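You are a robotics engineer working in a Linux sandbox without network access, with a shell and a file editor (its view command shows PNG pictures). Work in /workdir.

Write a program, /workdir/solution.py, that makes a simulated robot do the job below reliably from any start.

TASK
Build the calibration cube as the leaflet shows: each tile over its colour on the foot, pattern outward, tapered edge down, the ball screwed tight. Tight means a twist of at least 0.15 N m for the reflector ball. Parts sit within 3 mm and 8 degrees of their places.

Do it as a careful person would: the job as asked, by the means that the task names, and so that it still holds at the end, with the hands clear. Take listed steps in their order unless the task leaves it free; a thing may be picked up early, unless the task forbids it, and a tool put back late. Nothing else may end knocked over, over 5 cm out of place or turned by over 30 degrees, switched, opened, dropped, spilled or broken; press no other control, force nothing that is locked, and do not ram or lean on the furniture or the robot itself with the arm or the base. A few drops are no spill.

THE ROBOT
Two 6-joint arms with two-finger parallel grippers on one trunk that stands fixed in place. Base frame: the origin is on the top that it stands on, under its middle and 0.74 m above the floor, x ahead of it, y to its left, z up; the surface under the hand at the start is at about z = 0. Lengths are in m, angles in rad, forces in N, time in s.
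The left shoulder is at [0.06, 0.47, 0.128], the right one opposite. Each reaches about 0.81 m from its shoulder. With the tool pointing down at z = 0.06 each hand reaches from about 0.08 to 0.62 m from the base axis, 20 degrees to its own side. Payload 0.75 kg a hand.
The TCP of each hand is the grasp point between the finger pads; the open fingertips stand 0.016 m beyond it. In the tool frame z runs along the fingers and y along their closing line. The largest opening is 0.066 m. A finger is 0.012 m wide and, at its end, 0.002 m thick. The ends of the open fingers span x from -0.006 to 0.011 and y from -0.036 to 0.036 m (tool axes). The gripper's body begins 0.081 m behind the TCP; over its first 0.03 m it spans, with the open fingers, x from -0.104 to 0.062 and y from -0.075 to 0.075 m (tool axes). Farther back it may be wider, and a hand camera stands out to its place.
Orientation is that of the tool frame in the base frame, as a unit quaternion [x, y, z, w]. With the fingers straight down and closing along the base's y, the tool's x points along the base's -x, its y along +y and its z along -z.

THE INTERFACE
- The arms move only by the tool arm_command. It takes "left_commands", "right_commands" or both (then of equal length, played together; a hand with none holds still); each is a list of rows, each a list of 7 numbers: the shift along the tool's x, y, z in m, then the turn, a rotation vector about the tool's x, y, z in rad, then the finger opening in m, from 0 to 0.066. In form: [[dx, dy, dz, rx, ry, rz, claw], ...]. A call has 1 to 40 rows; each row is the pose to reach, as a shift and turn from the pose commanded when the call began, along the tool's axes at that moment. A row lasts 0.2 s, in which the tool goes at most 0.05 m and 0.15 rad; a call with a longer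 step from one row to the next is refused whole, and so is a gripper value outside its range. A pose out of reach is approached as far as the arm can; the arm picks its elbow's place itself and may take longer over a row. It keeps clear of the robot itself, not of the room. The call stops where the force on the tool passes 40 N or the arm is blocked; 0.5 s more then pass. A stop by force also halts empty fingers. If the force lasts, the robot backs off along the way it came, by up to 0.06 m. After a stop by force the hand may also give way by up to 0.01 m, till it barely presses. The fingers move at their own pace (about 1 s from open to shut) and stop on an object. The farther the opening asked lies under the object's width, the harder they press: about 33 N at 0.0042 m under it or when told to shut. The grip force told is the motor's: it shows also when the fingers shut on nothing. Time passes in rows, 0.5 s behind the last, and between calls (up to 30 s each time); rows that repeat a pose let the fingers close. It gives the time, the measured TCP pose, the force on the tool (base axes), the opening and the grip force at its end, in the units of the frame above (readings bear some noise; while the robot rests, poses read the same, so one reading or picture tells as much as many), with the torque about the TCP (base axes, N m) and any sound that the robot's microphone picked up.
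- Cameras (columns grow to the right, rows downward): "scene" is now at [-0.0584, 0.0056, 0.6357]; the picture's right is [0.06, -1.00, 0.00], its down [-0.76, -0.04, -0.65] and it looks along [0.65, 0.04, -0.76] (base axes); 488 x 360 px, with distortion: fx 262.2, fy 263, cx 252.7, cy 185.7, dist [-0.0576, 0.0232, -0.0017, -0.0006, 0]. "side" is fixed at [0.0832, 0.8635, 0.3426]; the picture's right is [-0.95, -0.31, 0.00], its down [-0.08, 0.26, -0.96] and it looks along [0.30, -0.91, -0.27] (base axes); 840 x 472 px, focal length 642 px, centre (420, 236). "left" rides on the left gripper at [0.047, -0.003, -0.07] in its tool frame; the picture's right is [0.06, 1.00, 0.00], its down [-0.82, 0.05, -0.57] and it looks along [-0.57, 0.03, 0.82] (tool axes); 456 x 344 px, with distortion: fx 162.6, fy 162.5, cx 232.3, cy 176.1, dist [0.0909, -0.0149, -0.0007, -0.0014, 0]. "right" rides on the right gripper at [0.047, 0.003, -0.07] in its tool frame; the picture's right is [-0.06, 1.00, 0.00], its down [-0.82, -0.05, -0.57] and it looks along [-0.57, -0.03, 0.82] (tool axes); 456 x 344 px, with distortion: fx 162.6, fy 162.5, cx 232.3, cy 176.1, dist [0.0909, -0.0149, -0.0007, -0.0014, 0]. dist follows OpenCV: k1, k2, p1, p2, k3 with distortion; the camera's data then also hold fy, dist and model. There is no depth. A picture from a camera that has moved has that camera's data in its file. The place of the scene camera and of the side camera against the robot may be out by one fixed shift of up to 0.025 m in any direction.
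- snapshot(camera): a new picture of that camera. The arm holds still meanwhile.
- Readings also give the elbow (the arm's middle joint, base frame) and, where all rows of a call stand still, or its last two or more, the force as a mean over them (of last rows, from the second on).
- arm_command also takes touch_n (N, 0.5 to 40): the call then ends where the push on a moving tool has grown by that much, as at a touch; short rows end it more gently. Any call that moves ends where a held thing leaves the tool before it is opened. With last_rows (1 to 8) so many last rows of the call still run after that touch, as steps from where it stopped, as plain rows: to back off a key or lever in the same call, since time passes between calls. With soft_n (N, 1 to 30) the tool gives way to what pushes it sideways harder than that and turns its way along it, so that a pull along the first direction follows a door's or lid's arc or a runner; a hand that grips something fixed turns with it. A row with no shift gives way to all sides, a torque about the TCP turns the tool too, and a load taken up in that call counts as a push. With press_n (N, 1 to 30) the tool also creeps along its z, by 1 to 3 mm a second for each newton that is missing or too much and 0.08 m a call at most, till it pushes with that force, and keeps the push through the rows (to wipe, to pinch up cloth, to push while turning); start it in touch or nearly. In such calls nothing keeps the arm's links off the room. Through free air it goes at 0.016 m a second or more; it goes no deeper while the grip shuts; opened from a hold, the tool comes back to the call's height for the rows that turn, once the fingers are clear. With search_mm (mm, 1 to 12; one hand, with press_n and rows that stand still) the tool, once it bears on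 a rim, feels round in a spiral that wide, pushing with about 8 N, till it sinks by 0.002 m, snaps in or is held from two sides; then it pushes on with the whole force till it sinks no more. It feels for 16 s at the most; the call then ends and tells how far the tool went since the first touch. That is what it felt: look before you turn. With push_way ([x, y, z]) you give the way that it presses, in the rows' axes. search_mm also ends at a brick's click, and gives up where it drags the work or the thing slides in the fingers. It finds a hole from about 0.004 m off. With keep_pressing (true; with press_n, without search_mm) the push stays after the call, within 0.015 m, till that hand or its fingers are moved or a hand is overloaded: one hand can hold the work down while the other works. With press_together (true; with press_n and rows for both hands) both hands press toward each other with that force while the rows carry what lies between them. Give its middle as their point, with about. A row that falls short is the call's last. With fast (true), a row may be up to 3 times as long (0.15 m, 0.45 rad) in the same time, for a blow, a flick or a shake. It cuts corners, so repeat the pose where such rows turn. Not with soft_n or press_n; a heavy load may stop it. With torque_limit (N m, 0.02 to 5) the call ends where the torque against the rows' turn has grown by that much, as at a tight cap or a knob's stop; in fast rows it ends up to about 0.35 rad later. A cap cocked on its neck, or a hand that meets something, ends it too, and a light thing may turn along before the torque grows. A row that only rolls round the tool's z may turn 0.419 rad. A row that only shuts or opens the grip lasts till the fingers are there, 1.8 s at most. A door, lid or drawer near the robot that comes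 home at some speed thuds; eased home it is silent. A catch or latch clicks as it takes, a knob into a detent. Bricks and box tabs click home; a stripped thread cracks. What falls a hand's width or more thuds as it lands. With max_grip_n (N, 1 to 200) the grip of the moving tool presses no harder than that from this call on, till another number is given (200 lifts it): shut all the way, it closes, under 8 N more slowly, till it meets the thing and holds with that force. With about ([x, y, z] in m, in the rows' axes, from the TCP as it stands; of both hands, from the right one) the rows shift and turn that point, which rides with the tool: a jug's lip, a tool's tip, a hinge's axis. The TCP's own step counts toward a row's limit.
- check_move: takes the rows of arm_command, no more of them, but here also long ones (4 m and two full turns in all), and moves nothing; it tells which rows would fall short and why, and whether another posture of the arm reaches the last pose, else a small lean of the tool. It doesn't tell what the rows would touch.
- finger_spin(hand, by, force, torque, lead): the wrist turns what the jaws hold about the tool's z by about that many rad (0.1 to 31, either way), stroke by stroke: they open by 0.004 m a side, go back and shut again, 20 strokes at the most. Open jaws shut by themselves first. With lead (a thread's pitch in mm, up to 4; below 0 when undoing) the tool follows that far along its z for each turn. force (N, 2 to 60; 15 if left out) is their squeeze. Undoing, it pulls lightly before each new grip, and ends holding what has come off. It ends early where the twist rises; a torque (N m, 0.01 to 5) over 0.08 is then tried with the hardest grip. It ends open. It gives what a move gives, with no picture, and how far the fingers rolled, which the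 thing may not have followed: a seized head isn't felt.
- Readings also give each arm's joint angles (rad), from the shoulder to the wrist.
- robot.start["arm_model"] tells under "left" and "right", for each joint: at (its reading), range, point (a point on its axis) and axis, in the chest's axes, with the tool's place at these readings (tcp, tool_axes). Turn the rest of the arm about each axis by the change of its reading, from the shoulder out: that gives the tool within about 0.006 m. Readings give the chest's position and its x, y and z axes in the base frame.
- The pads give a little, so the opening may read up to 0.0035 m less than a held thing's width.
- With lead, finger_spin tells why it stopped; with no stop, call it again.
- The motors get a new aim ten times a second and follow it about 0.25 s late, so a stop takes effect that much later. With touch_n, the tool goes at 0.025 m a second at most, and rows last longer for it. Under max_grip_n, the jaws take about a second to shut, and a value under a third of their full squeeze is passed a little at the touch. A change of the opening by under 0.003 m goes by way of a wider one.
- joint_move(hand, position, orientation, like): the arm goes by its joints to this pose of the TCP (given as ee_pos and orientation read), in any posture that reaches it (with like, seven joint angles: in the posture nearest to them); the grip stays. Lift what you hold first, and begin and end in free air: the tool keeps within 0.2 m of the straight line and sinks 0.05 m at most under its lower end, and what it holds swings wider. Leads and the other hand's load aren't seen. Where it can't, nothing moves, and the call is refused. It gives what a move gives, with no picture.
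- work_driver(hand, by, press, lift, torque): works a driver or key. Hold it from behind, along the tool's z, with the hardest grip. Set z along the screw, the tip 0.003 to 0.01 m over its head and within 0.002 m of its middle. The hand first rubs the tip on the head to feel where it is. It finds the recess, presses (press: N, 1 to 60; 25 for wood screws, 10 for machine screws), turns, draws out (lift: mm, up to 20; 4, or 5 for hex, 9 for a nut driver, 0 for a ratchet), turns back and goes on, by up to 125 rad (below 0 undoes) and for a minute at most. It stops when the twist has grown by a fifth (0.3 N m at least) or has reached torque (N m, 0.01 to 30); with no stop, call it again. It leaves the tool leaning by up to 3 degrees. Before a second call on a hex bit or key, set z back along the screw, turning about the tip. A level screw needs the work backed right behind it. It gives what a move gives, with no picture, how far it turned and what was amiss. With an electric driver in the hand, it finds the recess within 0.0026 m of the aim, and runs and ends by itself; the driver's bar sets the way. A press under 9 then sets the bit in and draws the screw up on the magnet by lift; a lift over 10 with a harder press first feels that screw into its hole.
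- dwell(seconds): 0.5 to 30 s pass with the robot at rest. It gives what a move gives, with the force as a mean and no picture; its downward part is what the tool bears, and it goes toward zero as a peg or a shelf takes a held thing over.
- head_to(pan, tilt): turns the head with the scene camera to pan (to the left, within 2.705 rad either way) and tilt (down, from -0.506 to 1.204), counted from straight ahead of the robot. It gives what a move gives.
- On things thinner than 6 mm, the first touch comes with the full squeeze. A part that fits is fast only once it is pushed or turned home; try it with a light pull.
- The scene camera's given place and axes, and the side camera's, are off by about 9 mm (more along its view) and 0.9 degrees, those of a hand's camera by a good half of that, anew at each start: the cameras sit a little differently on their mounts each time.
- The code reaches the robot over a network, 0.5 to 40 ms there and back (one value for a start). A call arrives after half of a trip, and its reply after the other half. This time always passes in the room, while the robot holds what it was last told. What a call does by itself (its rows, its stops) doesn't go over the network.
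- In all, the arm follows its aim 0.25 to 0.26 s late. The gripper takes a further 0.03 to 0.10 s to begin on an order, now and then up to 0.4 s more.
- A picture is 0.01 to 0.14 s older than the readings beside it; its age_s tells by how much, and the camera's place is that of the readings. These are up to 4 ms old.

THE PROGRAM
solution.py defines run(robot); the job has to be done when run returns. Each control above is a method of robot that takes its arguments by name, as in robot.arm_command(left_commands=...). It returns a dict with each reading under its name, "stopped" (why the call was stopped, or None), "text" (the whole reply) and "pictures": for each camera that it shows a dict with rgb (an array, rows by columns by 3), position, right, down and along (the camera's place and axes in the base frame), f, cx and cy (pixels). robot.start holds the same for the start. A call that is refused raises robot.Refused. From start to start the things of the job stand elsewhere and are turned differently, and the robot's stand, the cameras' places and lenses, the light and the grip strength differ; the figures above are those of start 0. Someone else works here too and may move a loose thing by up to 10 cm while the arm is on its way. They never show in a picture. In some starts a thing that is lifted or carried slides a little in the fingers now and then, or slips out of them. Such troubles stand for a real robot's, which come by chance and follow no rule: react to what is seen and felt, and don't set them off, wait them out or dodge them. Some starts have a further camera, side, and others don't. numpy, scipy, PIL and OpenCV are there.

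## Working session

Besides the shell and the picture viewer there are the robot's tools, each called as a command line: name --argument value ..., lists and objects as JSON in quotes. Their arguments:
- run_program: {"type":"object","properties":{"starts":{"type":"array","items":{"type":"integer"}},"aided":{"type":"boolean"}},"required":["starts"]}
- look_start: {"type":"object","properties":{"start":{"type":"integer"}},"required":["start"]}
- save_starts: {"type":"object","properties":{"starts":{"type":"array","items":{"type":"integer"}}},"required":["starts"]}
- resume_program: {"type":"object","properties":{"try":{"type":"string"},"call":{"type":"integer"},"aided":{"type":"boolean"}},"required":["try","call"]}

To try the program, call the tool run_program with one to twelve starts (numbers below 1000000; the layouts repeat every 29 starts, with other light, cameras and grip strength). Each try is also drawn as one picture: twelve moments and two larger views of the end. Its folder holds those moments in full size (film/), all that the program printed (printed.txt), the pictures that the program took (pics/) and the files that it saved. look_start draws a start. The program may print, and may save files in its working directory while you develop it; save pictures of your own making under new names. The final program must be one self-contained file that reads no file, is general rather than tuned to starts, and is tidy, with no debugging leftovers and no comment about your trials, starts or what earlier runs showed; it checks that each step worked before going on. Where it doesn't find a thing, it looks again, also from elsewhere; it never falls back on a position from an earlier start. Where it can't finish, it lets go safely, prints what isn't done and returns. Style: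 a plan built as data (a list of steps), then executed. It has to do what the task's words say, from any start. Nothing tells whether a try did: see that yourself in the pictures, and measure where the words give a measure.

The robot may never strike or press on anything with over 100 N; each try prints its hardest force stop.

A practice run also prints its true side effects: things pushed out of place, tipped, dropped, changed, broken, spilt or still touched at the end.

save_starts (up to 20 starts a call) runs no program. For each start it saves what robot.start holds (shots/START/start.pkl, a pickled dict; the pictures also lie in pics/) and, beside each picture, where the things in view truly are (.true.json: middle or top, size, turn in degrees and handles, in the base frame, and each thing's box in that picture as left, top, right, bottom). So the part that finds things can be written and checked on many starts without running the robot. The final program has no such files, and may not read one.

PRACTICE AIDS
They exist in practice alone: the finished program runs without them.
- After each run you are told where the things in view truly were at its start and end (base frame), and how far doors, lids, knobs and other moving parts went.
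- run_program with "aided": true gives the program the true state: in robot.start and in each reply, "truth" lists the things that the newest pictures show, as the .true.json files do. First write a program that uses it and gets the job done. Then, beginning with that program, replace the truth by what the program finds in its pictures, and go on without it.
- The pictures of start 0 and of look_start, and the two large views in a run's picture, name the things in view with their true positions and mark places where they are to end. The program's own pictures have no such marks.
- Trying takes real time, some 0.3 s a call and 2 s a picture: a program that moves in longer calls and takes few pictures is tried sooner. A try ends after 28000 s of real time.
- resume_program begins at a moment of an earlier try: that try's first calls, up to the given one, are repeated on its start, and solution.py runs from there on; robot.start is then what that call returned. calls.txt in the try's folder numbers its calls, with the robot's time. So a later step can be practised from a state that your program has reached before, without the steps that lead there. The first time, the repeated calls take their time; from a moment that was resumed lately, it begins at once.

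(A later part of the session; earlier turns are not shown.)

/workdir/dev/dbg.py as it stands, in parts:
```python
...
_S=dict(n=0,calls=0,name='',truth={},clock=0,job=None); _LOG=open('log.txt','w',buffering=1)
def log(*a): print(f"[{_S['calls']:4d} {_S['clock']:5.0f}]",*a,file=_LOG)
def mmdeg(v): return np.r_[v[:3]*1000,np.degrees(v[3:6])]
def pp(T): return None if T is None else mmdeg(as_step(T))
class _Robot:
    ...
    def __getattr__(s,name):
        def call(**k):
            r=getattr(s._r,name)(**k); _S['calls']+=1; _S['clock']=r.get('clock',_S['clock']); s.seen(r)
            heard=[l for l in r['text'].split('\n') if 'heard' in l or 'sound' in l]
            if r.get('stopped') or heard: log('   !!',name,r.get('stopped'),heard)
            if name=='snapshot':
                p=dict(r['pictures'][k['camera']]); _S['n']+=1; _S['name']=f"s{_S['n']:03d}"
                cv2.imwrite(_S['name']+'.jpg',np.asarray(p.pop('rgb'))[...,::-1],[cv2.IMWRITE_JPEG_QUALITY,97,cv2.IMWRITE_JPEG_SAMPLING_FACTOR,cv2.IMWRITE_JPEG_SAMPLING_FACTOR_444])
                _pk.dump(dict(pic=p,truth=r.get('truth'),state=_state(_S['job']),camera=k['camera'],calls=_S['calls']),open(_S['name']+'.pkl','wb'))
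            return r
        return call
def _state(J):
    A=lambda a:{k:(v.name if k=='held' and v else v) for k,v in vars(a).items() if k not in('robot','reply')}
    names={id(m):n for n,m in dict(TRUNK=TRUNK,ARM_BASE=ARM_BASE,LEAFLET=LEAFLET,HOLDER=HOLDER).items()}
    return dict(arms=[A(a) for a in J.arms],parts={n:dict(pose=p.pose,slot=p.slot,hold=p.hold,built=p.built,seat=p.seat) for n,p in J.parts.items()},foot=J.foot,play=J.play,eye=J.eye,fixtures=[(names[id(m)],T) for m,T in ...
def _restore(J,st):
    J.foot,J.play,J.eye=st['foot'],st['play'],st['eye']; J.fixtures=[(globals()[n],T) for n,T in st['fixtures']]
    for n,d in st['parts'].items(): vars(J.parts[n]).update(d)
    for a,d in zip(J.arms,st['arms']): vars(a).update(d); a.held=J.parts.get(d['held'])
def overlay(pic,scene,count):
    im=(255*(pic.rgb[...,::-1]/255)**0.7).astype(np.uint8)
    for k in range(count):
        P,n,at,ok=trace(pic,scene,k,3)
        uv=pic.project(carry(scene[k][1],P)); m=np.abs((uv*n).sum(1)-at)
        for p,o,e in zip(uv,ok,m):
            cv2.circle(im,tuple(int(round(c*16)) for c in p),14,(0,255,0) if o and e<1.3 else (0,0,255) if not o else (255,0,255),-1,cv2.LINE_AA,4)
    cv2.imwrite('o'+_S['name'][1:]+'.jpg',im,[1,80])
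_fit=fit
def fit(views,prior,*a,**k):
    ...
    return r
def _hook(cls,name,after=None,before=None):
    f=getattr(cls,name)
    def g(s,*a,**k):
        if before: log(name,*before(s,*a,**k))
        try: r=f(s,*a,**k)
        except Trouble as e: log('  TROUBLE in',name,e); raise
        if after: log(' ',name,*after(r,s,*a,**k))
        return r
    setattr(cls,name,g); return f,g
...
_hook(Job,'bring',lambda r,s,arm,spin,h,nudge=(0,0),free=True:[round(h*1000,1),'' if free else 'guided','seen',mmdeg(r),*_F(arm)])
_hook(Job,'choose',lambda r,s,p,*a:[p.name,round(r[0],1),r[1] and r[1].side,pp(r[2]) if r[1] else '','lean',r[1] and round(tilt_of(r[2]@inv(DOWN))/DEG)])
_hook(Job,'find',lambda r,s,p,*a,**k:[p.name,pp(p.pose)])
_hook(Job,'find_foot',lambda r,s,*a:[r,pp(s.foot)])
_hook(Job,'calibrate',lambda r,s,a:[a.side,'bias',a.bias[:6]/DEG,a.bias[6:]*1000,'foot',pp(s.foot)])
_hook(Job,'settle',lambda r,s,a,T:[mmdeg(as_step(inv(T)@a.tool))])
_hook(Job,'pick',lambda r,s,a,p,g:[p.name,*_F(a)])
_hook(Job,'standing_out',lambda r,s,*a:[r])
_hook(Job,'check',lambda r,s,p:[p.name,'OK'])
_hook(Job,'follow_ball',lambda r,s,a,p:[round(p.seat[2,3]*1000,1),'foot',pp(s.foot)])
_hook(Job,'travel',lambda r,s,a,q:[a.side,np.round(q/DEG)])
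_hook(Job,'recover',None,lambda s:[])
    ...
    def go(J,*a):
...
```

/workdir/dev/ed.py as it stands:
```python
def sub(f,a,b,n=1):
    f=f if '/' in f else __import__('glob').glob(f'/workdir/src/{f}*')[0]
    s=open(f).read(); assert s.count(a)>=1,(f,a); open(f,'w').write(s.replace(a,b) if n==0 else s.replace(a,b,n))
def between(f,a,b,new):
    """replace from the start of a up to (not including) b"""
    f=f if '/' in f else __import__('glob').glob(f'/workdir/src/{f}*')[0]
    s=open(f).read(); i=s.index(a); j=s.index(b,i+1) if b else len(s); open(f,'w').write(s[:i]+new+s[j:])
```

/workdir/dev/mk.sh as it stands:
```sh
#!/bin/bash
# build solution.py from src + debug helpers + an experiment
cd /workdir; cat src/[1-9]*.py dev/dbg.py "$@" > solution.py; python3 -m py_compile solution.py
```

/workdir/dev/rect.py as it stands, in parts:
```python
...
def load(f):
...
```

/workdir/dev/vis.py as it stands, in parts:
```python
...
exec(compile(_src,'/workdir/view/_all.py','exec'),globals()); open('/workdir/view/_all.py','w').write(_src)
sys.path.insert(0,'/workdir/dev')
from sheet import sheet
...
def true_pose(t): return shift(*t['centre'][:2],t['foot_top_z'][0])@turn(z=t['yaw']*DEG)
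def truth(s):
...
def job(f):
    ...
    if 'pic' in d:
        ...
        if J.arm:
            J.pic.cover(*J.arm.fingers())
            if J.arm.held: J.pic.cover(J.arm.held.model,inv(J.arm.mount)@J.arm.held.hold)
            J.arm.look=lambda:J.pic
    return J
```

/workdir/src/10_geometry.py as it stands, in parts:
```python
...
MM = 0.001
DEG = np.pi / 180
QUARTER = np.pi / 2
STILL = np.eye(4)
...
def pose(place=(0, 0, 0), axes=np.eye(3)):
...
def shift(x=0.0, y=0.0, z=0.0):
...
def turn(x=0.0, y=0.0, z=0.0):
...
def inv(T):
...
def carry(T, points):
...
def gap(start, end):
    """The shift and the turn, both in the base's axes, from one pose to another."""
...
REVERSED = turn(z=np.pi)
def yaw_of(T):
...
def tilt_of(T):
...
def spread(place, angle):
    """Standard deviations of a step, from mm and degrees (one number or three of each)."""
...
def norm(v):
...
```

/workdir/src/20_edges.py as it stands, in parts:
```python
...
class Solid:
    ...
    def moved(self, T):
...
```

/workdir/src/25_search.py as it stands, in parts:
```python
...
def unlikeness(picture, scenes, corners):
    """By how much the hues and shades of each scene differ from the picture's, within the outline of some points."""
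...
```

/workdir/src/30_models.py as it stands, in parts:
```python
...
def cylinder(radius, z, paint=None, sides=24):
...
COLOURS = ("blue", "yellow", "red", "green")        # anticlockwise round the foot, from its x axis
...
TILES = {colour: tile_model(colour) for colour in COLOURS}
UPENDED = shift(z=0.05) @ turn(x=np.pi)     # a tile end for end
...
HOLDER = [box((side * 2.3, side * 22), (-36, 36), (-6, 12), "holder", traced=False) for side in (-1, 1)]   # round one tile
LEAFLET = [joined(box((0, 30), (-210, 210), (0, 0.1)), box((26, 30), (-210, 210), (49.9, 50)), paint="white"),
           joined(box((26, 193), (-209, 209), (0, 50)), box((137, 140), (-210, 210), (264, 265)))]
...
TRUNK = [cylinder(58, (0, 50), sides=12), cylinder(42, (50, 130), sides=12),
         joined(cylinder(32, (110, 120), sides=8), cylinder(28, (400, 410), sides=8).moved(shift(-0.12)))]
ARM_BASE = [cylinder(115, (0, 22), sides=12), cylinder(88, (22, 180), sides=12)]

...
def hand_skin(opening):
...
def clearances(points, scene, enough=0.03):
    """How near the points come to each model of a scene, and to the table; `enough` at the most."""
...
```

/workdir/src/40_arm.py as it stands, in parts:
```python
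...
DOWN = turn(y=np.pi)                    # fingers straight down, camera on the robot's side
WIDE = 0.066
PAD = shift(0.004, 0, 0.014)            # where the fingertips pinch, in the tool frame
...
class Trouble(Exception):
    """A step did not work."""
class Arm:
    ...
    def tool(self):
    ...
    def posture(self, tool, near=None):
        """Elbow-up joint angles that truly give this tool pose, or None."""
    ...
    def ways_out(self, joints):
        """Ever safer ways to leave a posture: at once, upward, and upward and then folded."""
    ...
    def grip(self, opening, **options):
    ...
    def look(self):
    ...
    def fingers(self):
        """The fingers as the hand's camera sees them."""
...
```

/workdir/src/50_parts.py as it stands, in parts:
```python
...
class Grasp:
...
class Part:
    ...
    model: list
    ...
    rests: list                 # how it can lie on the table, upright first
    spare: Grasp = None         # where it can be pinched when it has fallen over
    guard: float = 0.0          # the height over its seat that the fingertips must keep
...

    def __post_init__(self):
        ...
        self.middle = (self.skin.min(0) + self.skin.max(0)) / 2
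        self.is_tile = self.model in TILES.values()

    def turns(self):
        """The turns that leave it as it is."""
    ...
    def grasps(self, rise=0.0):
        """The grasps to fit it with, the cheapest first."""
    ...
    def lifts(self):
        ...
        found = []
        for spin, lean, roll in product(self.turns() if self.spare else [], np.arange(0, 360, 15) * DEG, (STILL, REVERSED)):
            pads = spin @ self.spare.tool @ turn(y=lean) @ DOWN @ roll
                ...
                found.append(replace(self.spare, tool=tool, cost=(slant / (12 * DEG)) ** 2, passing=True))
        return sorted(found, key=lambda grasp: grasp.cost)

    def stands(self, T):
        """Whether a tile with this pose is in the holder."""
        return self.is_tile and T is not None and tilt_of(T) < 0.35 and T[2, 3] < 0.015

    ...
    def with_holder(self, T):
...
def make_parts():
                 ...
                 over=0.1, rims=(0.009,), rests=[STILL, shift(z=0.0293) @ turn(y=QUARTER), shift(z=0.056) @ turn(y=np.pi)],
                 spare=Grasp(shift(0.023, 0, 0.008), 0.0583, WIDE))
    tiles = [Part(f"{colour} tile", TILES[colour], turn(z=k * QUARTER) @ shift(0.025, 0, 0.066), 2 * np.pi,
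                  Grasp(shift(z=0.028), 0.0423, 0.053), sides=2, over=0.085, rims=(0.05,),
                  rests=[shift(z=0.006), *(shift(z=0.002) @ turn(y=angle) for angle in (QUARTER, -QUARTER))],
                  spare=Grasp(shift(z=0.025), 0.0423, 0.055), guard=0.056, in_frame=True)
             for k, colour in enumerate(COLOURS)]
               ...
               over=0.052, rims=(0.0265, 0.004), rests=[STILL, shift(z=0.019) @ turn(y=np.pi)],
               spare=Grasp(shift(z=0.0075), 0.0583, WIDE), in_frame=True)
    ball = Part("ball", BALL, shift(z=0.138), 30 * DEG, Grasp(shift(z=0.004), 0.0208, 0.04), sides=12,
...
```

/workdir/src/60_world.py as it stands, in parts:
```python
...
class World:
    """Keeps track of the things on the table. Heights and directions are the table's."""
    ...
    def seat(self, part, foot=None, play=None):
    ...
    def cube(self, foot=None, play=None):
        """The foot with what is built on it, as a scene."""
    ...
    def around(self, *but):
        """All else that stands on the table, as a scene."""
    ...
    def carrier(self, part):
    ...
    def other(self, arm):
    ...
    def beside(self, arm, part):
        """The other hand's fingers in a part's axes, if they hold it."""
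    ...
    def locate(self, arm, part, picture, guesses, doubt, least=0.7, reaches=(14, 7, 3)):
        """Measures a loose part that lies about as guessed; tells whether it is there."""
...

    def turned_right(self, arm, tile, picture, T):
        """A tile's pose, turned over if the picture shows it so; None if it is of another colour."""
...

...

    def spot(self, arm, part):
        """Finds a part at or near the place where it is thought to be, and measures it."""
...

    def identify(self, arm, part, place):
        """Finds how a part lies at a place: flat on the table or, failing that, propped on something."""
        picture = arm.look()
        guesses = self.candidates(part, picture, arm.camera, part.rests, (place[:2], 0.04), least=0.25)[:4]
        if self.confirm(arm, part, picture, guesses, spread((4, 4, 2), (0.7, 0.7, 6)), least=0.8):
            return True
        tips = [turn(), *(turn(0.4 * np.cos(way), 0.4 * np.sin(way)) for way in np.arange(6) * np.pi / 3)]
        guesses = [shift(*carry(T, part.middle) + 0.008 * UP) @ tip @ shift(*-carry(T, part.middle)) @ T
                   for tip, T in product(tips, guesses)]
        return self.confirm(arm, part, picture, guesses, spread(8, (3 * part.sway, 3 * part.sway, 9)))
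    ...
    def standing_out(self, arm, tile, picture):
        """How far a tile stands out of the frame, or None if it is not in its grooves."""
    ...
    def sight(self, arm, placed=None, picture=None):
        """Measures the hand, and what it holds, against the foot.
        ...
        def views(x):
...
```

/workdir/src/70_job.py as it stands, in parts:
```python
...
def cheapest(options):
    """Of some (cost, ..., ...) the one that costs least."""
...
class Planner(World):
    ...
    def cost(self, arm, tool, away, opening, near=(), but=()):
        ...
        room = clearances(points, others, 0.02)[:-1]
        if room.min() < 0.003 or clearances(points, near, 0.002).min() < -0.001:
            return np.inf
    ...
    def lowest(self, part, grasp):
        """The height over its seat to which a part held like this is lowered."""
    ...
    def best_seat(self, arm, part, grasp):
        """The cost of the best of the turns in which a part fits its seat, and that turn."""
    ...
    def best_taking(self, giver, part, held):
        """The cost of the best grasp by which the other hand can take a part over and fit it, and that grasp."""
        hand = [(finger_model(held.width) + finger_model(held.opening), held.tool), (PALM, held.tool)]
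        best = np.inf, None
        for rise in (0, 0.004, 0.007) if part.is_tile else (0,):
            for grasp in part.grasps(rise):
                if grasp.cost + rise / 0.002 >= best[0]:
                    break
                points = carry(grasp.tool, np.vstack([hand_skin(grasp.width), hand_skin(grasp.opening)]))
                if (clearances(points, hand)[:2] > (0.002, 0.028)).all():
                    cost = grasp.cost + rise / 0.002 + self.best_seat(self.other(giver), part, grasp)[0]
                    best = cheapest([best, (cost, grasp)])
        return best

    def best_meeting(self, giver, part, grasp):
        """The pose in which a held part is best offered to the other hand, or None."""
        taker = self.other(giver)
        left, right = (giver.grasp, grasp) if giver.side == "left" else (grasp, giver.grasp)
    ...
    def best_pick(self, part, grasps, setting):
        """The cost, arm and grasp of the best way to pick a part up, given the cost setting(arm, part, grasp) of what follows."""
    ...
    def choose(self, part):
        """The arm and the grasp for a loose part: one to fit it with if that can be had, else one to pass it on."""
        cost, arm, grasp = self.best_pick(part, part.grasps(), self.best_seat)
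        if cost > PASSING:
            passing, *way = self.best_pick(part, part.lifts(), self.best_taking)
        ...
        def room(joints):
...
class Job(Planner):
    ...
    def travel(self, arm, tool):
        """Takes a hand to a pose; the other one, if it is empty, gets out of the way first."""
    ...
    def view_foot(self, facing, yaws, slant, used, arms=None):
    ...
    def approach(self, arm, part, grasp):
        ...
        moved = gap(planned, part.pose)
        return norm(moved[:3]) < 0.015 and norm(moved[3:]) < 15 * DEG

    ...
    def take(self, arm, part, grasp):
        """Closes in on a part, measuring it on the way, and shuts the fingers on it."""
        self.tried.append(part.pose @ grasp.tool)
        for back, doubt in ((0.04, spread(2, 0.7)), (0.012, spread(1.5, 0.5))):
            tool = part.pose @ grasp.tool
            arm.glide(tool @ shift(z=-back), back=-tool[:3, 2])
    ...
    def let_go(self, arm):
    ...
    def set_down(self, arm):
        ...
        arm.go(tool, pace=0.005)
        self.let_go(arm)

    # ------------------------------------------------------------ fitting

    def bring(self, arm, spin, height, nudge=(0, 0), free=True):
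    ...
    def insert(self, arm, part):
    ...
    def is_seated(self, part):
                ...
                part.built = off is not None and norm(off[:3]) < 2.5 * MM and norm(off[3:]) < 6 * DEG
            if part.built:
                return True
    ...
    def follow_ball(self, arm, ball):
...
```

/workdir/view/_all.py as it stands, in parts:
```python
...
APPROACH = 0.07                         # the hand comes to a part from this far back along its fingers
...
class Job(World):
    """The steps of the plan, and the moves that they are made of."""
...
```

```bash
cd /workdir; python3 - <<'E'
import sys; sys.path.insert(0,'/workdir/dev')
from ed import *
between('70','''            picture = arm.look()
            if part.is_tile:''','''            if part.built:''','''            picture = arm.look()
            off = self.sight(arm, part, picture)
            if part.is_tile:
                part.built = self.standing_out(arm, part, picture) == 0
            else:
                part.built = off is not None and norm(off[:3]) < 2.5 * MM and norm(off[3:]) < 6 * DEG
''')
sub('70','''                self.let_go(arm)
                return
            arm.grip(NUT''','''                self.let_go(arm)
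                self.follow_ball(arm, ball)
                return
            arm.grip(NUT''')
sub('70','''        self.tried.append(part.pose @ grasp.tool)
''','''        self.tried.append(part.pose @ grasp.tool)
        arm.grasp = grasp
''')
sub('70','''        return norm(moved[:3]) < 0.015 and norm(moved[3:]) < 15 * DEG''','''        return norm(moved[:3]) < (0.03 if self.carrier(part) else 0.015) and norm(moved[3:]) < 15 * DEG''')
between('60','''    def turned_right(''','''    def spot(''','''    def way_round(self, arm, tile, picture, T):
        """The flip that a tile's pose needs to look as the picture shows it; None if that is another colour."""
        at = inv(arm.camera) @ T
        edge_on = abs(inv(at)[0, 3]) < 0.2 * norm(at[:3, 3])
        flips = [STILL] if edge_on else [STILL, REVERSED] if tile.stands(T) else [STILL, REVERSED, UPENDED, UPENDED @ REVERSED]
        guesses = list(product(TILES.values(), flips))
        others = [arm.fingers(), (self.beside(arm, tile) + HOLDER * tile.stands(T), at)]
        errors = unlikeness(picture, [[(model, at @ flip), *others] for model, flip in guesses], carry(at, tile.model[0].corners))
        model, flip = guesses[np.argmin(errors * [1 if flip is STILL else 1.1 for _, flip in guesses])]
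        return flip if model is tile.model else None

    def confirm(self, arm, part, picture, guesses, doubt, least=0.7):
        """Measures a part from rough guesses; a tile must also be of its colour, and may lie the other way round."""
        reaches = (14, 7, 3) if doubt[0] < 6 * MM else (30, 18, 10, 5, 3)
        if not part.is_tile or not guesses:
            return self.locate(arm, part, picture, guesses, doubt, least, reaches)
        share, T = self.measure(arm, part, picture, guesses, doubt, reaches)
        T = T if share > 0.3 else guesses[0]
        flip, giver = self.way_round(arm, part, picture, T), self.carrier(part)
        if flip is None:
            return False
        if giver:
            giver.hold = giver.hold @ flip
        return self.locate(arm, part, picture, [T @ flip], spread(3, (1, 1, 3)), least)

''')
sub('50','''        self.is_tile = self.model in TILES.values()''','''        self.is_tile = self.name.endswith("tile")''')
sub('50','''return self.is_tile and T is not None and tilt_of(T) < 0.35 and T[2, 3] < 0.015''','''return bool(self.is_tile and T is not None and tilt_of(T) < 0.35 and T[2, 3] < 0.015)''')

f='/workdir/dev/dbg.py'
between(f,'def _state(J):','def overlay(','''def _state(J):
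    A=lambda a:{k:(v.name if k=='held' and v else vars(v) if k=='grasp' and v else v) for k,v in vars(a).items() if k not in('robot','reply')}
    names={id(m):n for n,m in dict(TRUNK=TRUNK,ARM_BASE=ARM_BASE,LEAFLET=LEAFLET,HOLDER=HOLDER).items()}
    return dict(arms=[A(a) for a in J.arms],parts={n:dict(pose=p.pose,slot=p.slot,near_seat=p.near_seat,built=p.built,seat=p.seat) for n,p in J.parts.items()},foot=J.foot,play=J.play,eye=J.eye,fixtures=[(names[id(m)],T) for m,T in J.fixtures])
def _restore(J,st):
    J.foot,J.play,J.eye=st['foot'],st['play'],st['eye']; J.fixtures=[(globals()[n],T) for n,T in st['fixtures']]
    for n,d in st['parts'].items(): vars(J.parts[n]).update(d)
    for a,d in zip(J.arms,st['arms']): vars(a).update(d); a.held=J.parts.get(d['held']); a.grasp=Grasp(**d['grasp']) if d.get('grasp') else None
''')
between(f,'_fit=fit','def _hook(','''_fit=fit; _Q=[0]
def fit(views,prior,*a,**k):
    r=_fit(views,prior,*a,**k)
    if not _Q[0]:
        overlay(*views(r.x)[-1])
        log('     fit',_S['name'],*[f'{a}/{b}' for a,b in zip(r.agreeing,r.expected)],*[mmdeg(r.x[i:i+6]) for i in range(0,len(r.x)-5,6)])
    return r
_measure=World.measure
def measure(s,arm,part,picture,guesses,*a,**k):
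    _Q[0]=1
    try: share,T=_measure(s,arm,part,picture,guesses,*a,**k)
    finally: _Q[0]=0
    if T is not None:
        v=inv(arm.camera); overlay(picture,[(part.with_holder(T)+s.beside(arm,part),v@T),arm.fingers(),*((m,v@p) for m,p in s.cube()+s.around(part))],1)
    log('     measure',_S['name'],part.name,len(guesses),round(share,2),*([] if T is None else [mmdeg(gap(guesses[0],T)),'mid',carry(T,part.middle)*1000,'tilt',round(tilt_of(T)/DEG)]))
    return share,T
World.measure=measure
''')
between(f,"_hook(Job,'choose'","_hook(Job,'calibrate'",'''_G=lambda g:g and ['passing'*g.passing,'cost',round(g.cost,1),pp(g.tool),'lean',round(tilt_of(g.tool@inv(DOWN))/DEG)]
_hook(Job,'choose',lambda r,s,p:[p.name,r[0].side,*_G(r[1]),'slant',round(tilt_of(p.pose@r[1].tool@DOWN)/DEG)])
_hook(Job,'candidates',lambda r,s,p,*a,**k:[p.name,*[f'{carry(T,p.middle)*1000}t{tilt_of(T)/DEG:.0f}' for T in r[:4]]])
_hook(Job,'find_foot',lambda r,s,*a:[pp(r)])
_hook(Job,'best_meeting',lambda r,s,a,p,g:[pp(r),*_G(g)])
_hook(Job,'way_round',lambda r,s,*a:[pp(r)])
_hook(Job,'identify',lambda r,s,*a:[r])
_hook(Job,'check_hold',lambda r,s,a:[r,pp(a.grasp.tool)])
_hook(Job,'hand_over',lambda r,s,a:[r.side])
_hook(Job,'set_down',lambda r,s,a:[])
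''')
sub(f,"_hook(Job,'pick'","_hook(Job,'take'")
sub(f,"_hook(Job,'check',lambda r,s,p:[p.name,'OK'])","_hook(Job,'is_seated',lambda r,s,p:[p.name,r])")
sub(f,"lambda r,s,a,q:[a.side,np.round(q/DEG)]","lambda r,s,a,q:[a.side,np.round(a.aim/DEG)]")
sub(f,"if r.get('stopped') or heard: log('   !!',name,r.get('stopped'),heard)","heard+=[l for l in r['text'].split('\\n') if 'out of reach' in l]\n            if r.get('stopped') or heard: log('   !!',name,r.get('stopped'),heard)")
f='/workdir/dev/vis.py'
sub(f,"a.held=J.parts.get(d['held'])","a.held=J.parts.get(d['held']); a.grasp=Grasp(**d['grasp']) if d.get('grasp') else None")
sub(f,"J.arm.held.hold","J.arm.hold")
E
cat > dev/t_plan.py <<'E'
from vis import *
class R: pass
def world(s):
    r=R(); r.start=pickle.load(open(f'shots/{s}/start.pkl','rb')); J=Job(r); TR=truth(s)
    J.foot=true_pose(TR['target foot'])@turn(z=np.pi/2)
    J.fixtures.append((LEAFLET,true_pose(TR['calibration cube leaflet'])@turn(z=np.pi/2)@shift(-.0965)))
    for n,t in [('frame','cube frame'),('lid','cube lid'),('ball','reflector ball')]: J.parts[n].pose=true_pose(TR[t])
    for c in COLOURS: J.parts[c+' tile'].pose=J.parts[c+' tile'].slot=true_pose(TR[c+' marker tile'])@turn(z=-np.pi/2)
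    for a in J.arms:
        a.aim=a.joints=a.parked; a.calibrated=True
        def follow(way,a=a,**k): a.aim=a.joints=way[-1]; a.n=len(way)
        a.follow=follow
    return J
ORDER=['frame','green tile','red tile','yellow tile','blue tile','lid','ball']
def mount(J,p):
    o=''
    try:
        arm,g=J.choose(p)
        o+=f"{p.name[:3]} {arm.side[0]}{'P'*g.passing} {tilt_of(g.tool@inv(DOWN))/DEG*np.sign(-(g.tool[2,0]) or 1):3.0f}"
        arm.opening=g.opening; J.travel(arm,p.pose@g.tool@shift(z=-APPROACH)); o+=f' {arm.n}'
        arm.go(p.pose@g.tool); arm.go(shift(z=.06)@p.pose@g.tool)
        p.pose=None; arm.grasp=g; arm.held=p
        if g.passing:
            t=J.other(arm); c,g=J.best_taking(arm,p,arm.grasp); M=J.best_meeting(arm,p,g)
            if M is None: raise Trouble('no meeting')
            J.travel(arm,M@arm.grasp.tool); p.pose=M; t.opening=g.opening; J.travel(t,M@g.tool@shift(z=-APPROACH)); t.go(M@g.tool)
            o+=f' meet {M[:3,3].round(2)} {(arm.aim[3:]/DEG).round()} {(t.aim[3:]/DEG).round()} lean {tilt_of(g.tool@inv(DOWN))/DEG*np.sign(-(g.tool[2,0]) or 1):.0f} z{carry(g.tool@PAD,(0,0,0))[2]*1000:.0f} '
            p.pose=None; arm.held=None; t.held=p; t.grasp=g; arm.go(arm.tool@shift(z=-.03)); arm.follow(arm.ways_out(arm.aim)[1]); arm=t
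        sp=J.best_seat(arm,p,g)[1]
        J.travel(arm,shift(z=p.over)@J.seat(p)@sp@g.tool); o+=f'{arm.n}'
        arm.go(shift(z=max(0,J.lowest(p,g)))@J.seat(p)@sp@g.tool); arm.go(arm.tool@shift(z=-.03))
        arm.held=None; arm.follow(arm.ways_out(arm.aim)[1]); u=[]; a=J.view_foot(J.seat(p),range(-60,61,30) if p.is_tile else range(0,360,30),30,u); o+=f' v{a.side[0]}{tilt_of(u[0]@DOWN)/DEG:.0f}'
    except Trouble as e:
        o+=' FAIL '+str(e)
        for a in J.arms: a.held=None; a.aim=a.joints=a.parked
    p.pose=None; p.built=True
    return o
if __name__=='__main__':
  for s in map(int,sys.argv[1:]) if sys.argv[1:] else range(29):
    J=world(s); t=time.time()
    print(f'{s:2d}',' | '.join(mount(J,J.parts[n]) for n in ORDER),f'{time.time()-t:.0f}s',flush=True)
E
cat > dev/t_fallen.py <<'E'
from t_plan import *
rng=np.random.default_rng(int(sys.argv[1])); names=sys.argv[3:] or ORDER
for k in range(int(sys.argv[2])):
    s=rng.integers(29); J=world(s); n=names[k%len(names)]; p=J.parts[n]; home=p.pose[:2,3].copy()
    for m in ORDER[:ORDER.index(n)]: J.parts[m].built=True; J.parts[m].pose=None
    ri=rng.integers(1,len(p.rests))
    while True:
        xy=home+rng.random()*(J.foot[:2,3]-home)+rng.normal(size=2)*.04
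        T=shift(*xy)@turn(z=rng.random()*6.28)@p.rests[ri]; p.pose=T
        if clearances(carry(T,p.skin),J.cube()+J.around(p))[:-1].min()>0.001: break
    t=time.time(); room=clearances(carry(T,p.skin),J.cube()+J.around(p),.2)[:-1].min()
    print(f'{s:2d} rest {ri} {xy.round(2)} room {room*1000:3.0f}',mount(J,p),f'{time.time()-t:.0f}s',flush=True)
E
dev/mk.sh; (python3 dev/t_plan.py > view/plan.txt 2>&1 &); timeout 500 python3 dev/t_fallen.py 1 35; cat view/plan.txt
```

```text
13 rest 2 [0.26 0.12] room  39 fra lP -180 1 meet [0.38 0.18 0.29] [ 97.  77. -28.] [96. 38. 83.] lean 0 z26 2 vr30 5s
13 rest 2 [ 0.32 -0.21] room  12  FAIL no hand can take the green tile from where it lies 0s
 8 rest 2 [ 0.28 -0.35] room  21 red r -80 12 vr30 0s
13 rest 2 [0.31 0.04] room   3 yel lP  75 1 meet [0.3  0.17 0.17] [ 66.  55. -97.] [ 40.  38. -49.] lean 40 z37 1 vl30 1s
23 rest 1 [ 0.36 -0.21] room   3 blu r -80 13 vr30 0s
 0 rest 1 [0.29 0.19] room  19 lid lP 180 1 meet [ 0.38 -0.15  0.2 ] [  81.   36. -120.] [87. 68. 58.] lean 30 z14 3 vr30 4s
 0 rest 1 [0.41 0.34] room 118 bal l  40 12 vl30 1s
 6 rest 2 [0.36 0.26] room  58 fra lP -180 1 meet [ 0.38 -0.14  0.23] [87. 37. 86.] [88. 72. 62.] lean 20 z28 2 vr30 4s
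16 rest 2 [0.32 0.01] room   5  FAIL no hand can take the green tile from where it lies 0s
 9 rest 2 [ 0.26 -0.12] room  10  FAIL no hand can take the red tile from where it lies 0s
26 rest 1 [ 0.28 -0.07] room  13  FAIL no hand can take the yellow tile from where it lies 0s
23 rest 1 [0.25 0.02] room  16 blu l -80 13 vr30 1s
26 rest 1 [ 0.14 -0.  ] room  48 lid rP -180 1 meet [ 0.38 -0.17  0.27] [93. 73. 32.] [94. 38. 81.] lean 10 z13 2 vl30 7s
13 rest 1 [0.31 0.06] room   8  FAIL no hand can take the ball from where it lies 0s
 7 rest 2 [0.26 0.09] room  16 fra lP -180 1 meet [0.38 0.18 0.29] [96. 77. 67.] [95. 38. 83.] lean 0 z26 2 vr30 6s
12 rest 1 [ 0.29 -0.08] room   4 gre rP -90 1 meet [ 0.23 -0.18  0.18] [48. 66. 90.] [-8. 45. 11.] lean 0 z37 1 vr30 2s
 7 rest 1 [ 0.3  -0.22] room   3  FAIL no hand can take the red tile from where it lies 0s
11 rest 1 [ 0.24 -0.23] room   2 yel r -80 12 vl30 1s
 5 rest 2 [ 0.27 -0.36] room   5  FAIL no hand can take the blue tile from where it lies 0s
27 rest 1 [ 0.21 -0.05] room  21 lid rP -180 1 meet [ 0.38 -0.17  0.27] [ 93.  73. -56.] [94. 38. 81.] lean 10 z13 2 vl30 9s
11 rest 1 [0.3  0.21] room 113 bal l  50 12 vl30 1s
28 rest 2 [0.14 0.1 ] room  43 fra lP -180 1 meet [ 0.38 -0.14  0.23] [87. 37. 86.] [89. 72. 62.] lean 20 z28 2 vr30 4s
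11 rest 2 [ 0.24 -0.05] room  12  FAIL no hand can take the green tile from where it lies 0s
18 rest 2 [ 0.26 -0.33] room   4 red r -80 13 vr30 2s
19 rest 1 [ 0.3  -0.11] room  29 yel rP  90 1 meet [ 0.3  -0.18  0.18] [ 62.  54. -93.] [ 36.  41. -45.] lean 20 z36 2 vl30 1s
16 rest 2 [ 0.24 -0.16] room  21 blu rP -90 1 meet [ 0.22 -0.18  0.18] [ 52.  47. 103.] [ 23.  40. -30.] lean 10 z35 1 vl30 1s
 8 rest 1 [0.49 0.22] room  64 lid lP 180 1 meet [0.38 0.17 0.27] [ 93.  73. -56.] [94. 38. 81.] lean 10 z13 2 vr30 9s
 2 rest 1 [0.1  0.16] room 100 bal l  40 35 vl30 2s
 2 rest 1 [0.25 0.17] room  17 fra lP  90 1 meet [0.22 0.16 0.17] [ 43.  48. -69.] [ 23.  38. -32.] lean 0 z26 2 vr30 2s
12 rest 1 [ 0.21 -0.07] room  46 gre l -80 23 vr30 2s
11 rest 1 [ 0.32 -0.13] room  81 red rP -90 1 meet [ 0.22 -0.18  0.18] [ 52.  47. 103.] [ 23.  40. -30.] lean 10 z35 2 vl30 1s
13 rest 2 [ 0.21 -0.21] room   9 yel rP -90 1 meet [ 0.23 -0.18  0.18] [48. 66. 90.] [-8. 45. 11.] lean 0 z37 2 vl30 3s
25 rest 2 [ 0.22 -0.06] room   2  FAIL no hand can take the blue tile from where it lies 0s
 6 rest 1 [ 0.32 -0.06] room  35 lid rP 180 1 meet [ 0.38 -0.17  0.27] [  98.   76. -121.] [105.  39.  70.] lean 0 z12 2 vl30 5s
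25 rest 1 [0.35 0.15] room  15 bal l  50 12 vl30 3s
 0 fra l   0 12 vl30 | gre r  20 12 vr30 | red r  40 12 vr30 | yel r  30 13 vl30 | blu r  40 12 vr30 | lid l   0 12 vl30 | bal l   0 12 vl30 5s
 1 fra l  20 12 vl30 | gre r   0 12 vr30 | red r   0 12 vr30 | yel r   0 12 vr15 | blu r   0 12 vr30 | lid l  20 12 vl30 | bal r  20 22 vr30 5s
 2 fra l  10 12 vl30 | gre r   0 12 vr30 | red r   0 12 vr30 | yel r  10 13 vl30 | blu r   0 12 vr30 | lid l  10 12 vl30 | bal l  10 12 vl30 7s
 3 fra l  20 12 vl30 | gre r   0 12 vr30 | red r -10 12 vr30 | yel r   0 12 vr15 | blu r -20 12 vr30 | lid l  30 12 vl30 | bal l  30 12 vl30 5s
 4 fra r  20 22 vr30 | gre r   0 22 vr30 | red r   0 12 vr30 | yel r  10 13 vr15 | blu r   0 12 vr30 | lid l  30 12 vl30 | bal l  30 12 vl30 5s
 5 fra l  30 13 vl30 | gre r   0 12 vr30 | red r   0 12 vr30 | yel r  10 12 vr15 | blu r -20 12 vr30 | lid r   0 22 vr30 | bal r  10 22 vr30 5s
 6 fra l   0 12 vl30 | gre r  20 12 vr30 |  FAIL no hand can take the red tile from where it lies | yel r  30 13 vl30 | blu r -40 12 vr30 | lid r  30 13 vr30 | bal l   0 12 vl30 8s
 7 fra l  10 12 vl30 | gre r   0 12 vr30 | red r   0 12 vr30 | yel r  10 12 vl30 | blu r -10 12 vr30 | lid r   0 12 vr30 | bal l  20 12 vl30 6s
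 8 fra r  10 12 vr30 | gre r  10 12 vr30 | red r  10 12 vr30 | yel r -10 12 vl30 | blu r -10 12 vr30 | lid l  20 12 vl30 | bal l  20 12 vl30 4s
 9 fra l  10 12 vl30 | gre r   0 12 vr30 | red r   0 12 vr30 | yel r  10 13 vl30 | blu r   0 12 vr30 | lid l  10 12 vl30 | bal l  30 12 vl30 7s
10 fra r  20 22 vr30 | gre r   0 12 vr30 | red r   0 12 vr30 | yel r   0 12 vr15 | blu r   0 12 vr30 | lid l  30 12 vl30 | bal l  30 12 vl30 7s
11 fra l   0 12 vl30 | gre r  10 12 vr30 | red r  20 12 vr30 | yel r  20 13 vl30 | blu r -10 12 vr30 | lid l   0 12 vl30 | bal l   0 22 vl30 6s
12 fra l  10 12 vl30 | gre r  20 12 vr30 | red r  30 12 vr30 | yel r  30 13 vl30 | blu r  30 12 vr30 | lid r  20 12 vr30 | bal l  10 12 vl30 7s
```

```bash
cd /workdir; sleep 60; grep FAIL view/plan.txt | cut -c1-220; grep -h "choose red\|settle\|pick red" runs/022_start6/log.txt runs/021_start6/log.txt | cut -c1-150 | head -12; cat > dev/t_six.py <<'E'
from t_plan import *
J=world(6); p=J.parts['red tile']; a=J.arms[1]; print(p.pose[:3,3],yaw_of(p.pose)/DEG)
for g in p.grasps():
    T=p.pose@g.tool; P=np.vstack([carry(T@shift(z=-b),hand_skin(g.opening)) for b in (0,.02,.07)])
    q=a.posture(T); q0=a.posture(T@shift(z=-.07))
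    if q is not None: print(g.cost,(q/DEG).round(),q0 is not None,(clearances(P,[([s],shift(*a.shoulder[:2])) for s in ARM_BASE])*1000).round(),J.best_seat(a,p,g)[0])
E
python3 dev/t_six.py
```

```text
 6 fra l   0 12 vl30 | gre r  20 12 vr30 |  FAIL no hand can take the red tile from where it lies | yel r  30 13 vl30 | blu r -40 12 vr30 | lid r  30 13 vr30 | bal l   0 12 vl30 8s
22 fra l   0 12 vl30 | gre r  10 12 vr30 | red r  20 12 vr30 | yel r  20 12 vl30 |  FAIL no hand can take the blue tile from where it lies | lid l   0 12 vl30 | bal l  10 22 vl30 7s
[  28   113]   settle [ 0.3  0.4 -1.  -0.1  0.2 -0.4]
[  58   181]   settle [ 0.6  1.   0.2 -0.5 -0.   0.2]
[  78   223]   choose red tile 11.1 right [   5.9   -0.    46.5 -169.1    0.    61.6] lean 40
[  87   250]   settle [-1.1  1.1  0.2 -0.3 -0.1  0.2]
[  90   256]   pick red tile F [1.3, 1.0, -3.4] Mz 0.12 w 42.5
[ 115   318]   settle [-0.3  0.1 -1.4  0.2  0.2 -0. ]
[ 144   392]   settle [-0.3 -0.3 -0.7  0.   0.2  0. ]
[  27   101]   settle [ 0.6 -0.7  0.8  0.1 -0.1  0. ]
[  59   173]   settle [ 0.9  0.7 -0.9 -0.1 -0.2 -0.1]
[  77   211]   choose red tile 10.9 right [   5.9   -0.    46.5 -169.1    0.    61.6] lean 40
[  84   229]   settle [ 0.6 -0.2 -0.6  0.3 -0.  -0.1]
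[  87   236]   pick red tile F [0.9, 0.1, -3.8] Mz 0.1 w 42.5
[ 0.235 -0.228  0.006] -152.0
0 [ 54.   0. 126.   0.  54.  26.] True [30. 30. 30.] inf
0 [  54.   -1.  128.   -0.   53. -154.] True [30. 30. 30.] inf
0.25 [ 57.  -5. 133.  -7.  44.  34.] True [30. 30. 30.] inf
0.25 [  52.    5.  121.    4.   64. -159.] True [30. 30. 30.] inf
1 [ 61.  -9. 140. -19.  34.  48.] True [30. 30. 30.] inf
1 [  49.   11.  114.    7.   74. -162.] True [30. 30. 30.] inf
1.5 [ 51.   6. 119.   4.  64.  21.] True [30. 30. 30.] inf
1.5 [  58.   -6.  134.   -7.   43. -145.] True [30. 30. 30.] inf
2.25 [ 67. -12. 146. -41.  28.  73.] True [30. 30. 30.] inf
2.25 [  47.   18.  107.   10.   84. -164.] True [30. 30. 30.] inf
4 [ 72. -12. 152. -72.  28. 107.] True [30.  2. 30.] 4.226511623008815
4 [  46.   24.  101.   12.   93. -165.] True [30. 30. 30.] inf
5 [ 49.  12. 112.   7.  74.  18.] True [30. 30. 30.] inf
5 [  63.  -10.  141.  -20.   34. -130.] True [30. 25. 30.] inf
9 [ 47.  19. 106.   9.  84.  16.] True [30. 30. 30.] inf
9 [  68.  -12.  148.  -43.   28. -104.] True [30. -1. 30.] 6.1867157423914145
10 [ 79.  -9. 157. -96.  37. 136.] True [ 30. -17.  28.] 2.338853823306886
10 [  45.   31.   95.   13.  103. -166.] True [30. 30. 28.] inf
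12 [46. 26. 99. 11. 93. 14.] True [30. 30. 30.] inf
12 [ 74. -12. 153. -74.  29. -70.] True [ 23. -24.  30.] 3.7583257512034725
14 [  85.   -2.  161. -110.   51.  157.] False [ 28. -27.  12.] 1.0993362657128056
14 [  44.   38.   89.   15.  111. -166.] False [30. 30. 12.] inf
15 [ 45.  32.  94.  13. 103.  14.] True [30. 30. 17.] inf
15 [ 80.  -8. 158. -98.  38. -40.] True [ 10. -30.  17.] 2.0191759466974024
18 [ 44.  39.  88.  15. 111.  14.] False [30. 30. -7.] inf
18 [  86.    0.  162. -111.   52.  -20.] False [ -6. -32.  -7.] 1.2757365260388291
21 [ 44.  45.  84.  17. 119.  14.] False [ 30.  30. -30.] inf
24 [  95.   27.  162. -115.   84.    8.] False [ -9. -28. -51.] 3.677045894539197
28 [  96.   40.  159. -111.   97.   17.] True [ -8. -28. -69.] inf
```

```bash
cd /workdir; python3 - <<'E'
import sys; sys.path.insert(0,'/workdir/dev')
from ed import *
sub('30','cylinder(88, (22, 180), sides=12)','cylinder(82, (22, 180), sides=12)')
sub('50','''    spare: Grasp = None         # where it can be pinched when it has fallen over''','''    spares: tuple = ()          # where it can be pinched when it has fallen over''')
between('50','''        for spin, lean, roll in product(self.turns() if''','''        return sorted(found''','''        for spare, spin, lean, roll in product(self.spares, self.turns(), np.arange(0, 360, 15) * DEG, (STILL, REVERSED)):
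            pads = spin @ spare.tool @ turn(y=lean) @ DOWN @ roll
            slant = tilt_of(self.pose @ pads @ DOWN)
            if slant < 50 * DEG:
                tool = pads @ shift(z=-5 * MM * np.tan(slant)) @ inv(PAD)
                found.append(replace(spare, tool=tool, cost=spare.cost + (slant / (12 * DEG)) ** 2, passing=True))
''')
sub('50','spare=Grasp(shift(0.023, 0, 0.008), 0.0583, WIDE))','spares=(Grasp(shift(0.023, 0, 0.008), 0.0583, WIDE),))')
sub('50','spare=Grasp(shift(z=0.0075), 0.0583, WIDE), in','spares=(Grasp(shift(z=0.0075), 0.0583, WIDE),), in')
sub('50','''                  spare=Grasp(shift(z=0.025), 0.0423, 0.055), guard=0.056, in_frame=True)''','''                  spares=edges, guard=0.056, in_frame=True)''')
sub('50','''    tiles = [Part(''','''    edges = (Grasp(shift(z=0.025), 0.0423, 0.052), Grasp(shift(z=0.013), 0.0423, 0.052, cost=6),
             *(Grasp(shift(0, y, 0.025) @ turn(x=QUARTER), 0.0493, 0.059, cost=4 + abs(y) / 0.004) for y in (0, -0.008, 0.008)))
    tiles = [Part(''')
between('70','''        best = np.inf, None
        for rise in''','''    def best_meeting(''','''        best = np.inf, None
        for rise in (0, 0.004, 0.007) if part.is_tile else (0,):
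            for grasp in part.grasps(rise):
                if grasp.cost + rise / 0.002 >= best[0]:
                    break
                if part.is_tile and (grasp.tool @ giver.mount)[0, 3] * np.sign(held.tool[0, 3]) > -0.03:
                    continue            # the second hand has to see the face that the first one cannot
                points = carry(grasp.tool, np.vstack([hand_skin(grasp.width), hand_skin(grasp.opening)]))
                if (clearances(points, hand)[:2] > (0.002, 0.028)).all():
                    cost = grasp.cost + rise / 0.002 + self.best_seat(self.other(giver), part, grasp)[0]
                    best = cheapest([best, (cost, grasp)])
        return best

''')
sub('70','''        cost, arm, grasp = self.best_pick(part, part.grasps(), self.best_seat)
''','''        fallen_tile = part.is_tile and not part.standing         # from behind, its two ends look alike
        cost, arm, grasp = self.best_pick(part, [] if fallen_tile else part.grasps(), self.best_seat)
''')
sub('70','''if room.min() < 0.003 or''','''if room.min() < 0.001 or''')
E
dev/mk.sh; (python3 dev/t_plan.py 6 14 22 > view/plan.txt 2>&1 &); timeout 500 python3 dev/t_fallen.py 1 32 'green tile' 'red tile' 'yellow tile' 'blue tile'; cat view/plan.txt
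```

```text
13 rest 2 [0.28 0.06] room   2 gre lP -90 1 meet [ 0.22 -0.14  0.18] [  22.   39. -125.] [  48.   47. -103.] lean 10 z31 1 vr30 3s
13 rest 2 [ 0.3  -0.27] room  23 red rP -90 1 meet [ 0.23 -0.18  0.18] [48. 66. 90.] [-8. 45. 11.] lean 0 z37 1 vl30 2s
16 rest 2 [ 0.17 -0.05] room  17 yel lP 105 2 meet [0.38 0.18 0.18] [  77.   63. -111.] [ 61.  39. -70.] lean 30 z36 2 vl30 3s
 0 rest 2 [ 0.22 -0.17] room   5 blu rP -90 1 meet [ 0.22 -0.18  0.18] [51. 47. 13.] [ 23.  40. -30.] lean 10 z31 1 vl30 1s
 3 rest 1 [ 0.23 -0.2 ] room  32  FAIL no hand can take the green tile from where it lies 3s
16 rest 1 [ 0.37 -0.2 ] room   6 red rP -105 1 meet [ 0.22 -0.18  0.18] [56. 47. 98.] [ 27.  36. -34.] lean 0 z34 1 vl30 1s
27 rest 1 [ 0.28 -0.13] room   4 yel rP -90 1 meet [0.22 0.14 0.18] [  23.   38. -121.] [ 50.  47. -74.] lean 10 z31 1 vl30 1s
13 rest 2 [ 0.2  -0.25] room  19 blu rP -90 1 meet [0.3  0.15 0.18] [ 49.  33. 121.] [ 68.  56. -99.] lean 30 z36 2 vl30 2s
 6 rest 2 [ 0.23 -0.07] room  33 gre rP -90 1 meet [ 0.22 -0.18  0.18] [ 52.  47. 103.] [ 23.  40. -30.] lean 10 z35 1 vl30 1s
23 rest 1 [ 0.36 -0.2 ] room   9 red rP -105 1 meet [0.38 0.14 0.18] [77. 36. 93.] [  83.   66. -115.] lean 40 z37 2 vl30 3s
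12 rest 1 [ 0.23 -0.18] room   2 yel rP  90 1 meet [ 0.3  -0.18  0.18] [ 62.  54. -93.] [ 36.  41. -45.] lean 20 z36 2 vl30 1s
 1 rest 1 [ 0.37 -0.24] room  32  FAIL no hand can take the blue tile from where it lies 2s
27 rest 1 [ 0.4  -0.07] room  15 gre rP -90 1 meet [0.22 0.14 0.18] [  18.   46. -116.] [ 41.  51. -65.] lean 0 z37 1 vr30 2s
13 rest 2 [ 0.33 -0.15] room   1 red rP -90 1 meet [0.22 0.14 0.18] [18. 47. 63.] [ 41.  50. -80.] lean 0 z37 1 vl30 2s
24 rest 2 [ 0.31 -0.16] room  24 yel rP -105 1 meet [0.3  0.14 0.18] [ 33.  42. 136.] [ 57.  55. -88.] lean 0 z34 1 vl30 1s
 8 rest 2 [ 0.31 -0.22] room   4 blu rP -90 1 meet [ 0.24 -0.17  0.18] [ 83.  59. 123.] [-76.  26.  53.] lean 40 z33 1 vl30 2s
14 rest 2 [ 0.24 -0.06] room  10 gre rP -90 2 meet [0.3  0.14 0.18] [  0.  37. -94.] [  52.   73. -114.] lean 10 z31 2 vr30 2s
27 rest 2 [ 0.41 -0.23] room  40 red rP -105 1 meet [ 0.22 -0.18  0.18] [56. 47. 98.] [ 27.  36. -34.] lean 0 z34 2 vl30 1s
15 rest 2 [ 0.21 -0.17] room  53 yel rP -105 2 meet [0.3  0.14 0.18] [ 34.  42. 136.] [ 57.  55. -88.] lean 0 z34 1 vl30 2s
12 rest 1 [ 0.3  -0.11] room   9 blu rP -105 1 meet [ 0.22 -0.18  0.18] [56. 47. 98.] [ 27.  36. -34.] lean 0 z34 2 vl30 2s
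18 rest 1 [ 0.25 -0.17] room   7  FAIL no hand can take the green tile from where it lies 1s
26 rest 1 [ 0.36 -0.16] room  19 red rP  90 1 meet [0.22 0.14 0.18] [24. 39. 58.] [ 50.  48. -74.] lean 10 z31 1 vl30 1s
20 rest 1 [ 0.4  -0.09] room  19 yel rP -90 1 meet [ 0.22 -0.18  0.18] [ 52.  47. 103.] [ 23.  40. -30.] lean 10 z35 2 vl30 1s
 5 rest 1 [ 0.19 -0.25] room  31  FAIL no hand can take the blue tile from where it lies 2s
10 rest 1 [ 0.16 -0.31] room   7  FAIL no hand can take the green tile from where it lies 0s
11 rest 2 [ 0.3  -0.05] room  16 red rP  90 1 meet [ 0.3  -0.18  0.18] [ 62.  54. -93.] [ 36.  41. -45.] lean 20 z36 2 vl30 2s
20 rest 1 [ 0.36 -0.08] room  24 yel rP -90 1 meet [0.22 0.14 0.18] [  23.   38. -118.] [ 50.  48. -58.] lean 10 z31 1 vl30 1s
23 rest 2 [ 0.43 -0.18] room  15 blu rP -90 1 meet [0.38 0.15 0.17] [ 70.  37. 100.] [  80.   65. -112.] lean 50 z37 3 vr30 2s
16 rest 2 [ 0.28 -0.03] room   9 gre rP -90 2 meet [ 0.22 -0.18  0.18] [ 52.  47. 103.] [ 23.  40. -30.] lean 10 z35 1 vl30 2s
19 rest 1 [ 0.36 -0.09] room   5 red rP 105 1 meet [ 0.3  -0.18  0.18] [ 65.  55. -97.] [ 41.  38. -50.] lean 10 z35 2 vl30 1s
25 rest 1 [ 0.22 -0.12] room  40 yel rP -90 1 meet [ 0.22 -0.18  0.18] [ 52.  47. 103.] [ 23.  40. -30.] lean 10 z35 2 vl30 1s
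 3 rest 2 [ 0.2  -0.25] room  22 blu rP -90 1 meet [0.38 0.15 0.17] [ 58.  40. 112.] [  73.   63. -106.] lean 40 z37 2 vl30 3s
 6 fra l   0 12 vl30 | gre r  20 12 vr30 | red r  40 12 vr30 | yel r  30 13 vl30 | blu r -40 12 vr30 | lid r  30 13 vr30 | bal l   0 12 vl30 5s
14 fra l   0 12 vl30 | gre r  10 12 vr30 | red r  10 12 vr30 | yel r  20 13 vl30 | blu r -40 12 vr30 | lid l   0 24 vl30 | bal l   0 12 vl30 5s
22 fra l   0 12 vl30 | gre r  10 12 vr30 | red r  20 12 vr30 | yel r  20 12 vl30 | blu r  30 12 vr30 | lid l   0 12 vl30 | bal l  10 22 vl30 5s
```

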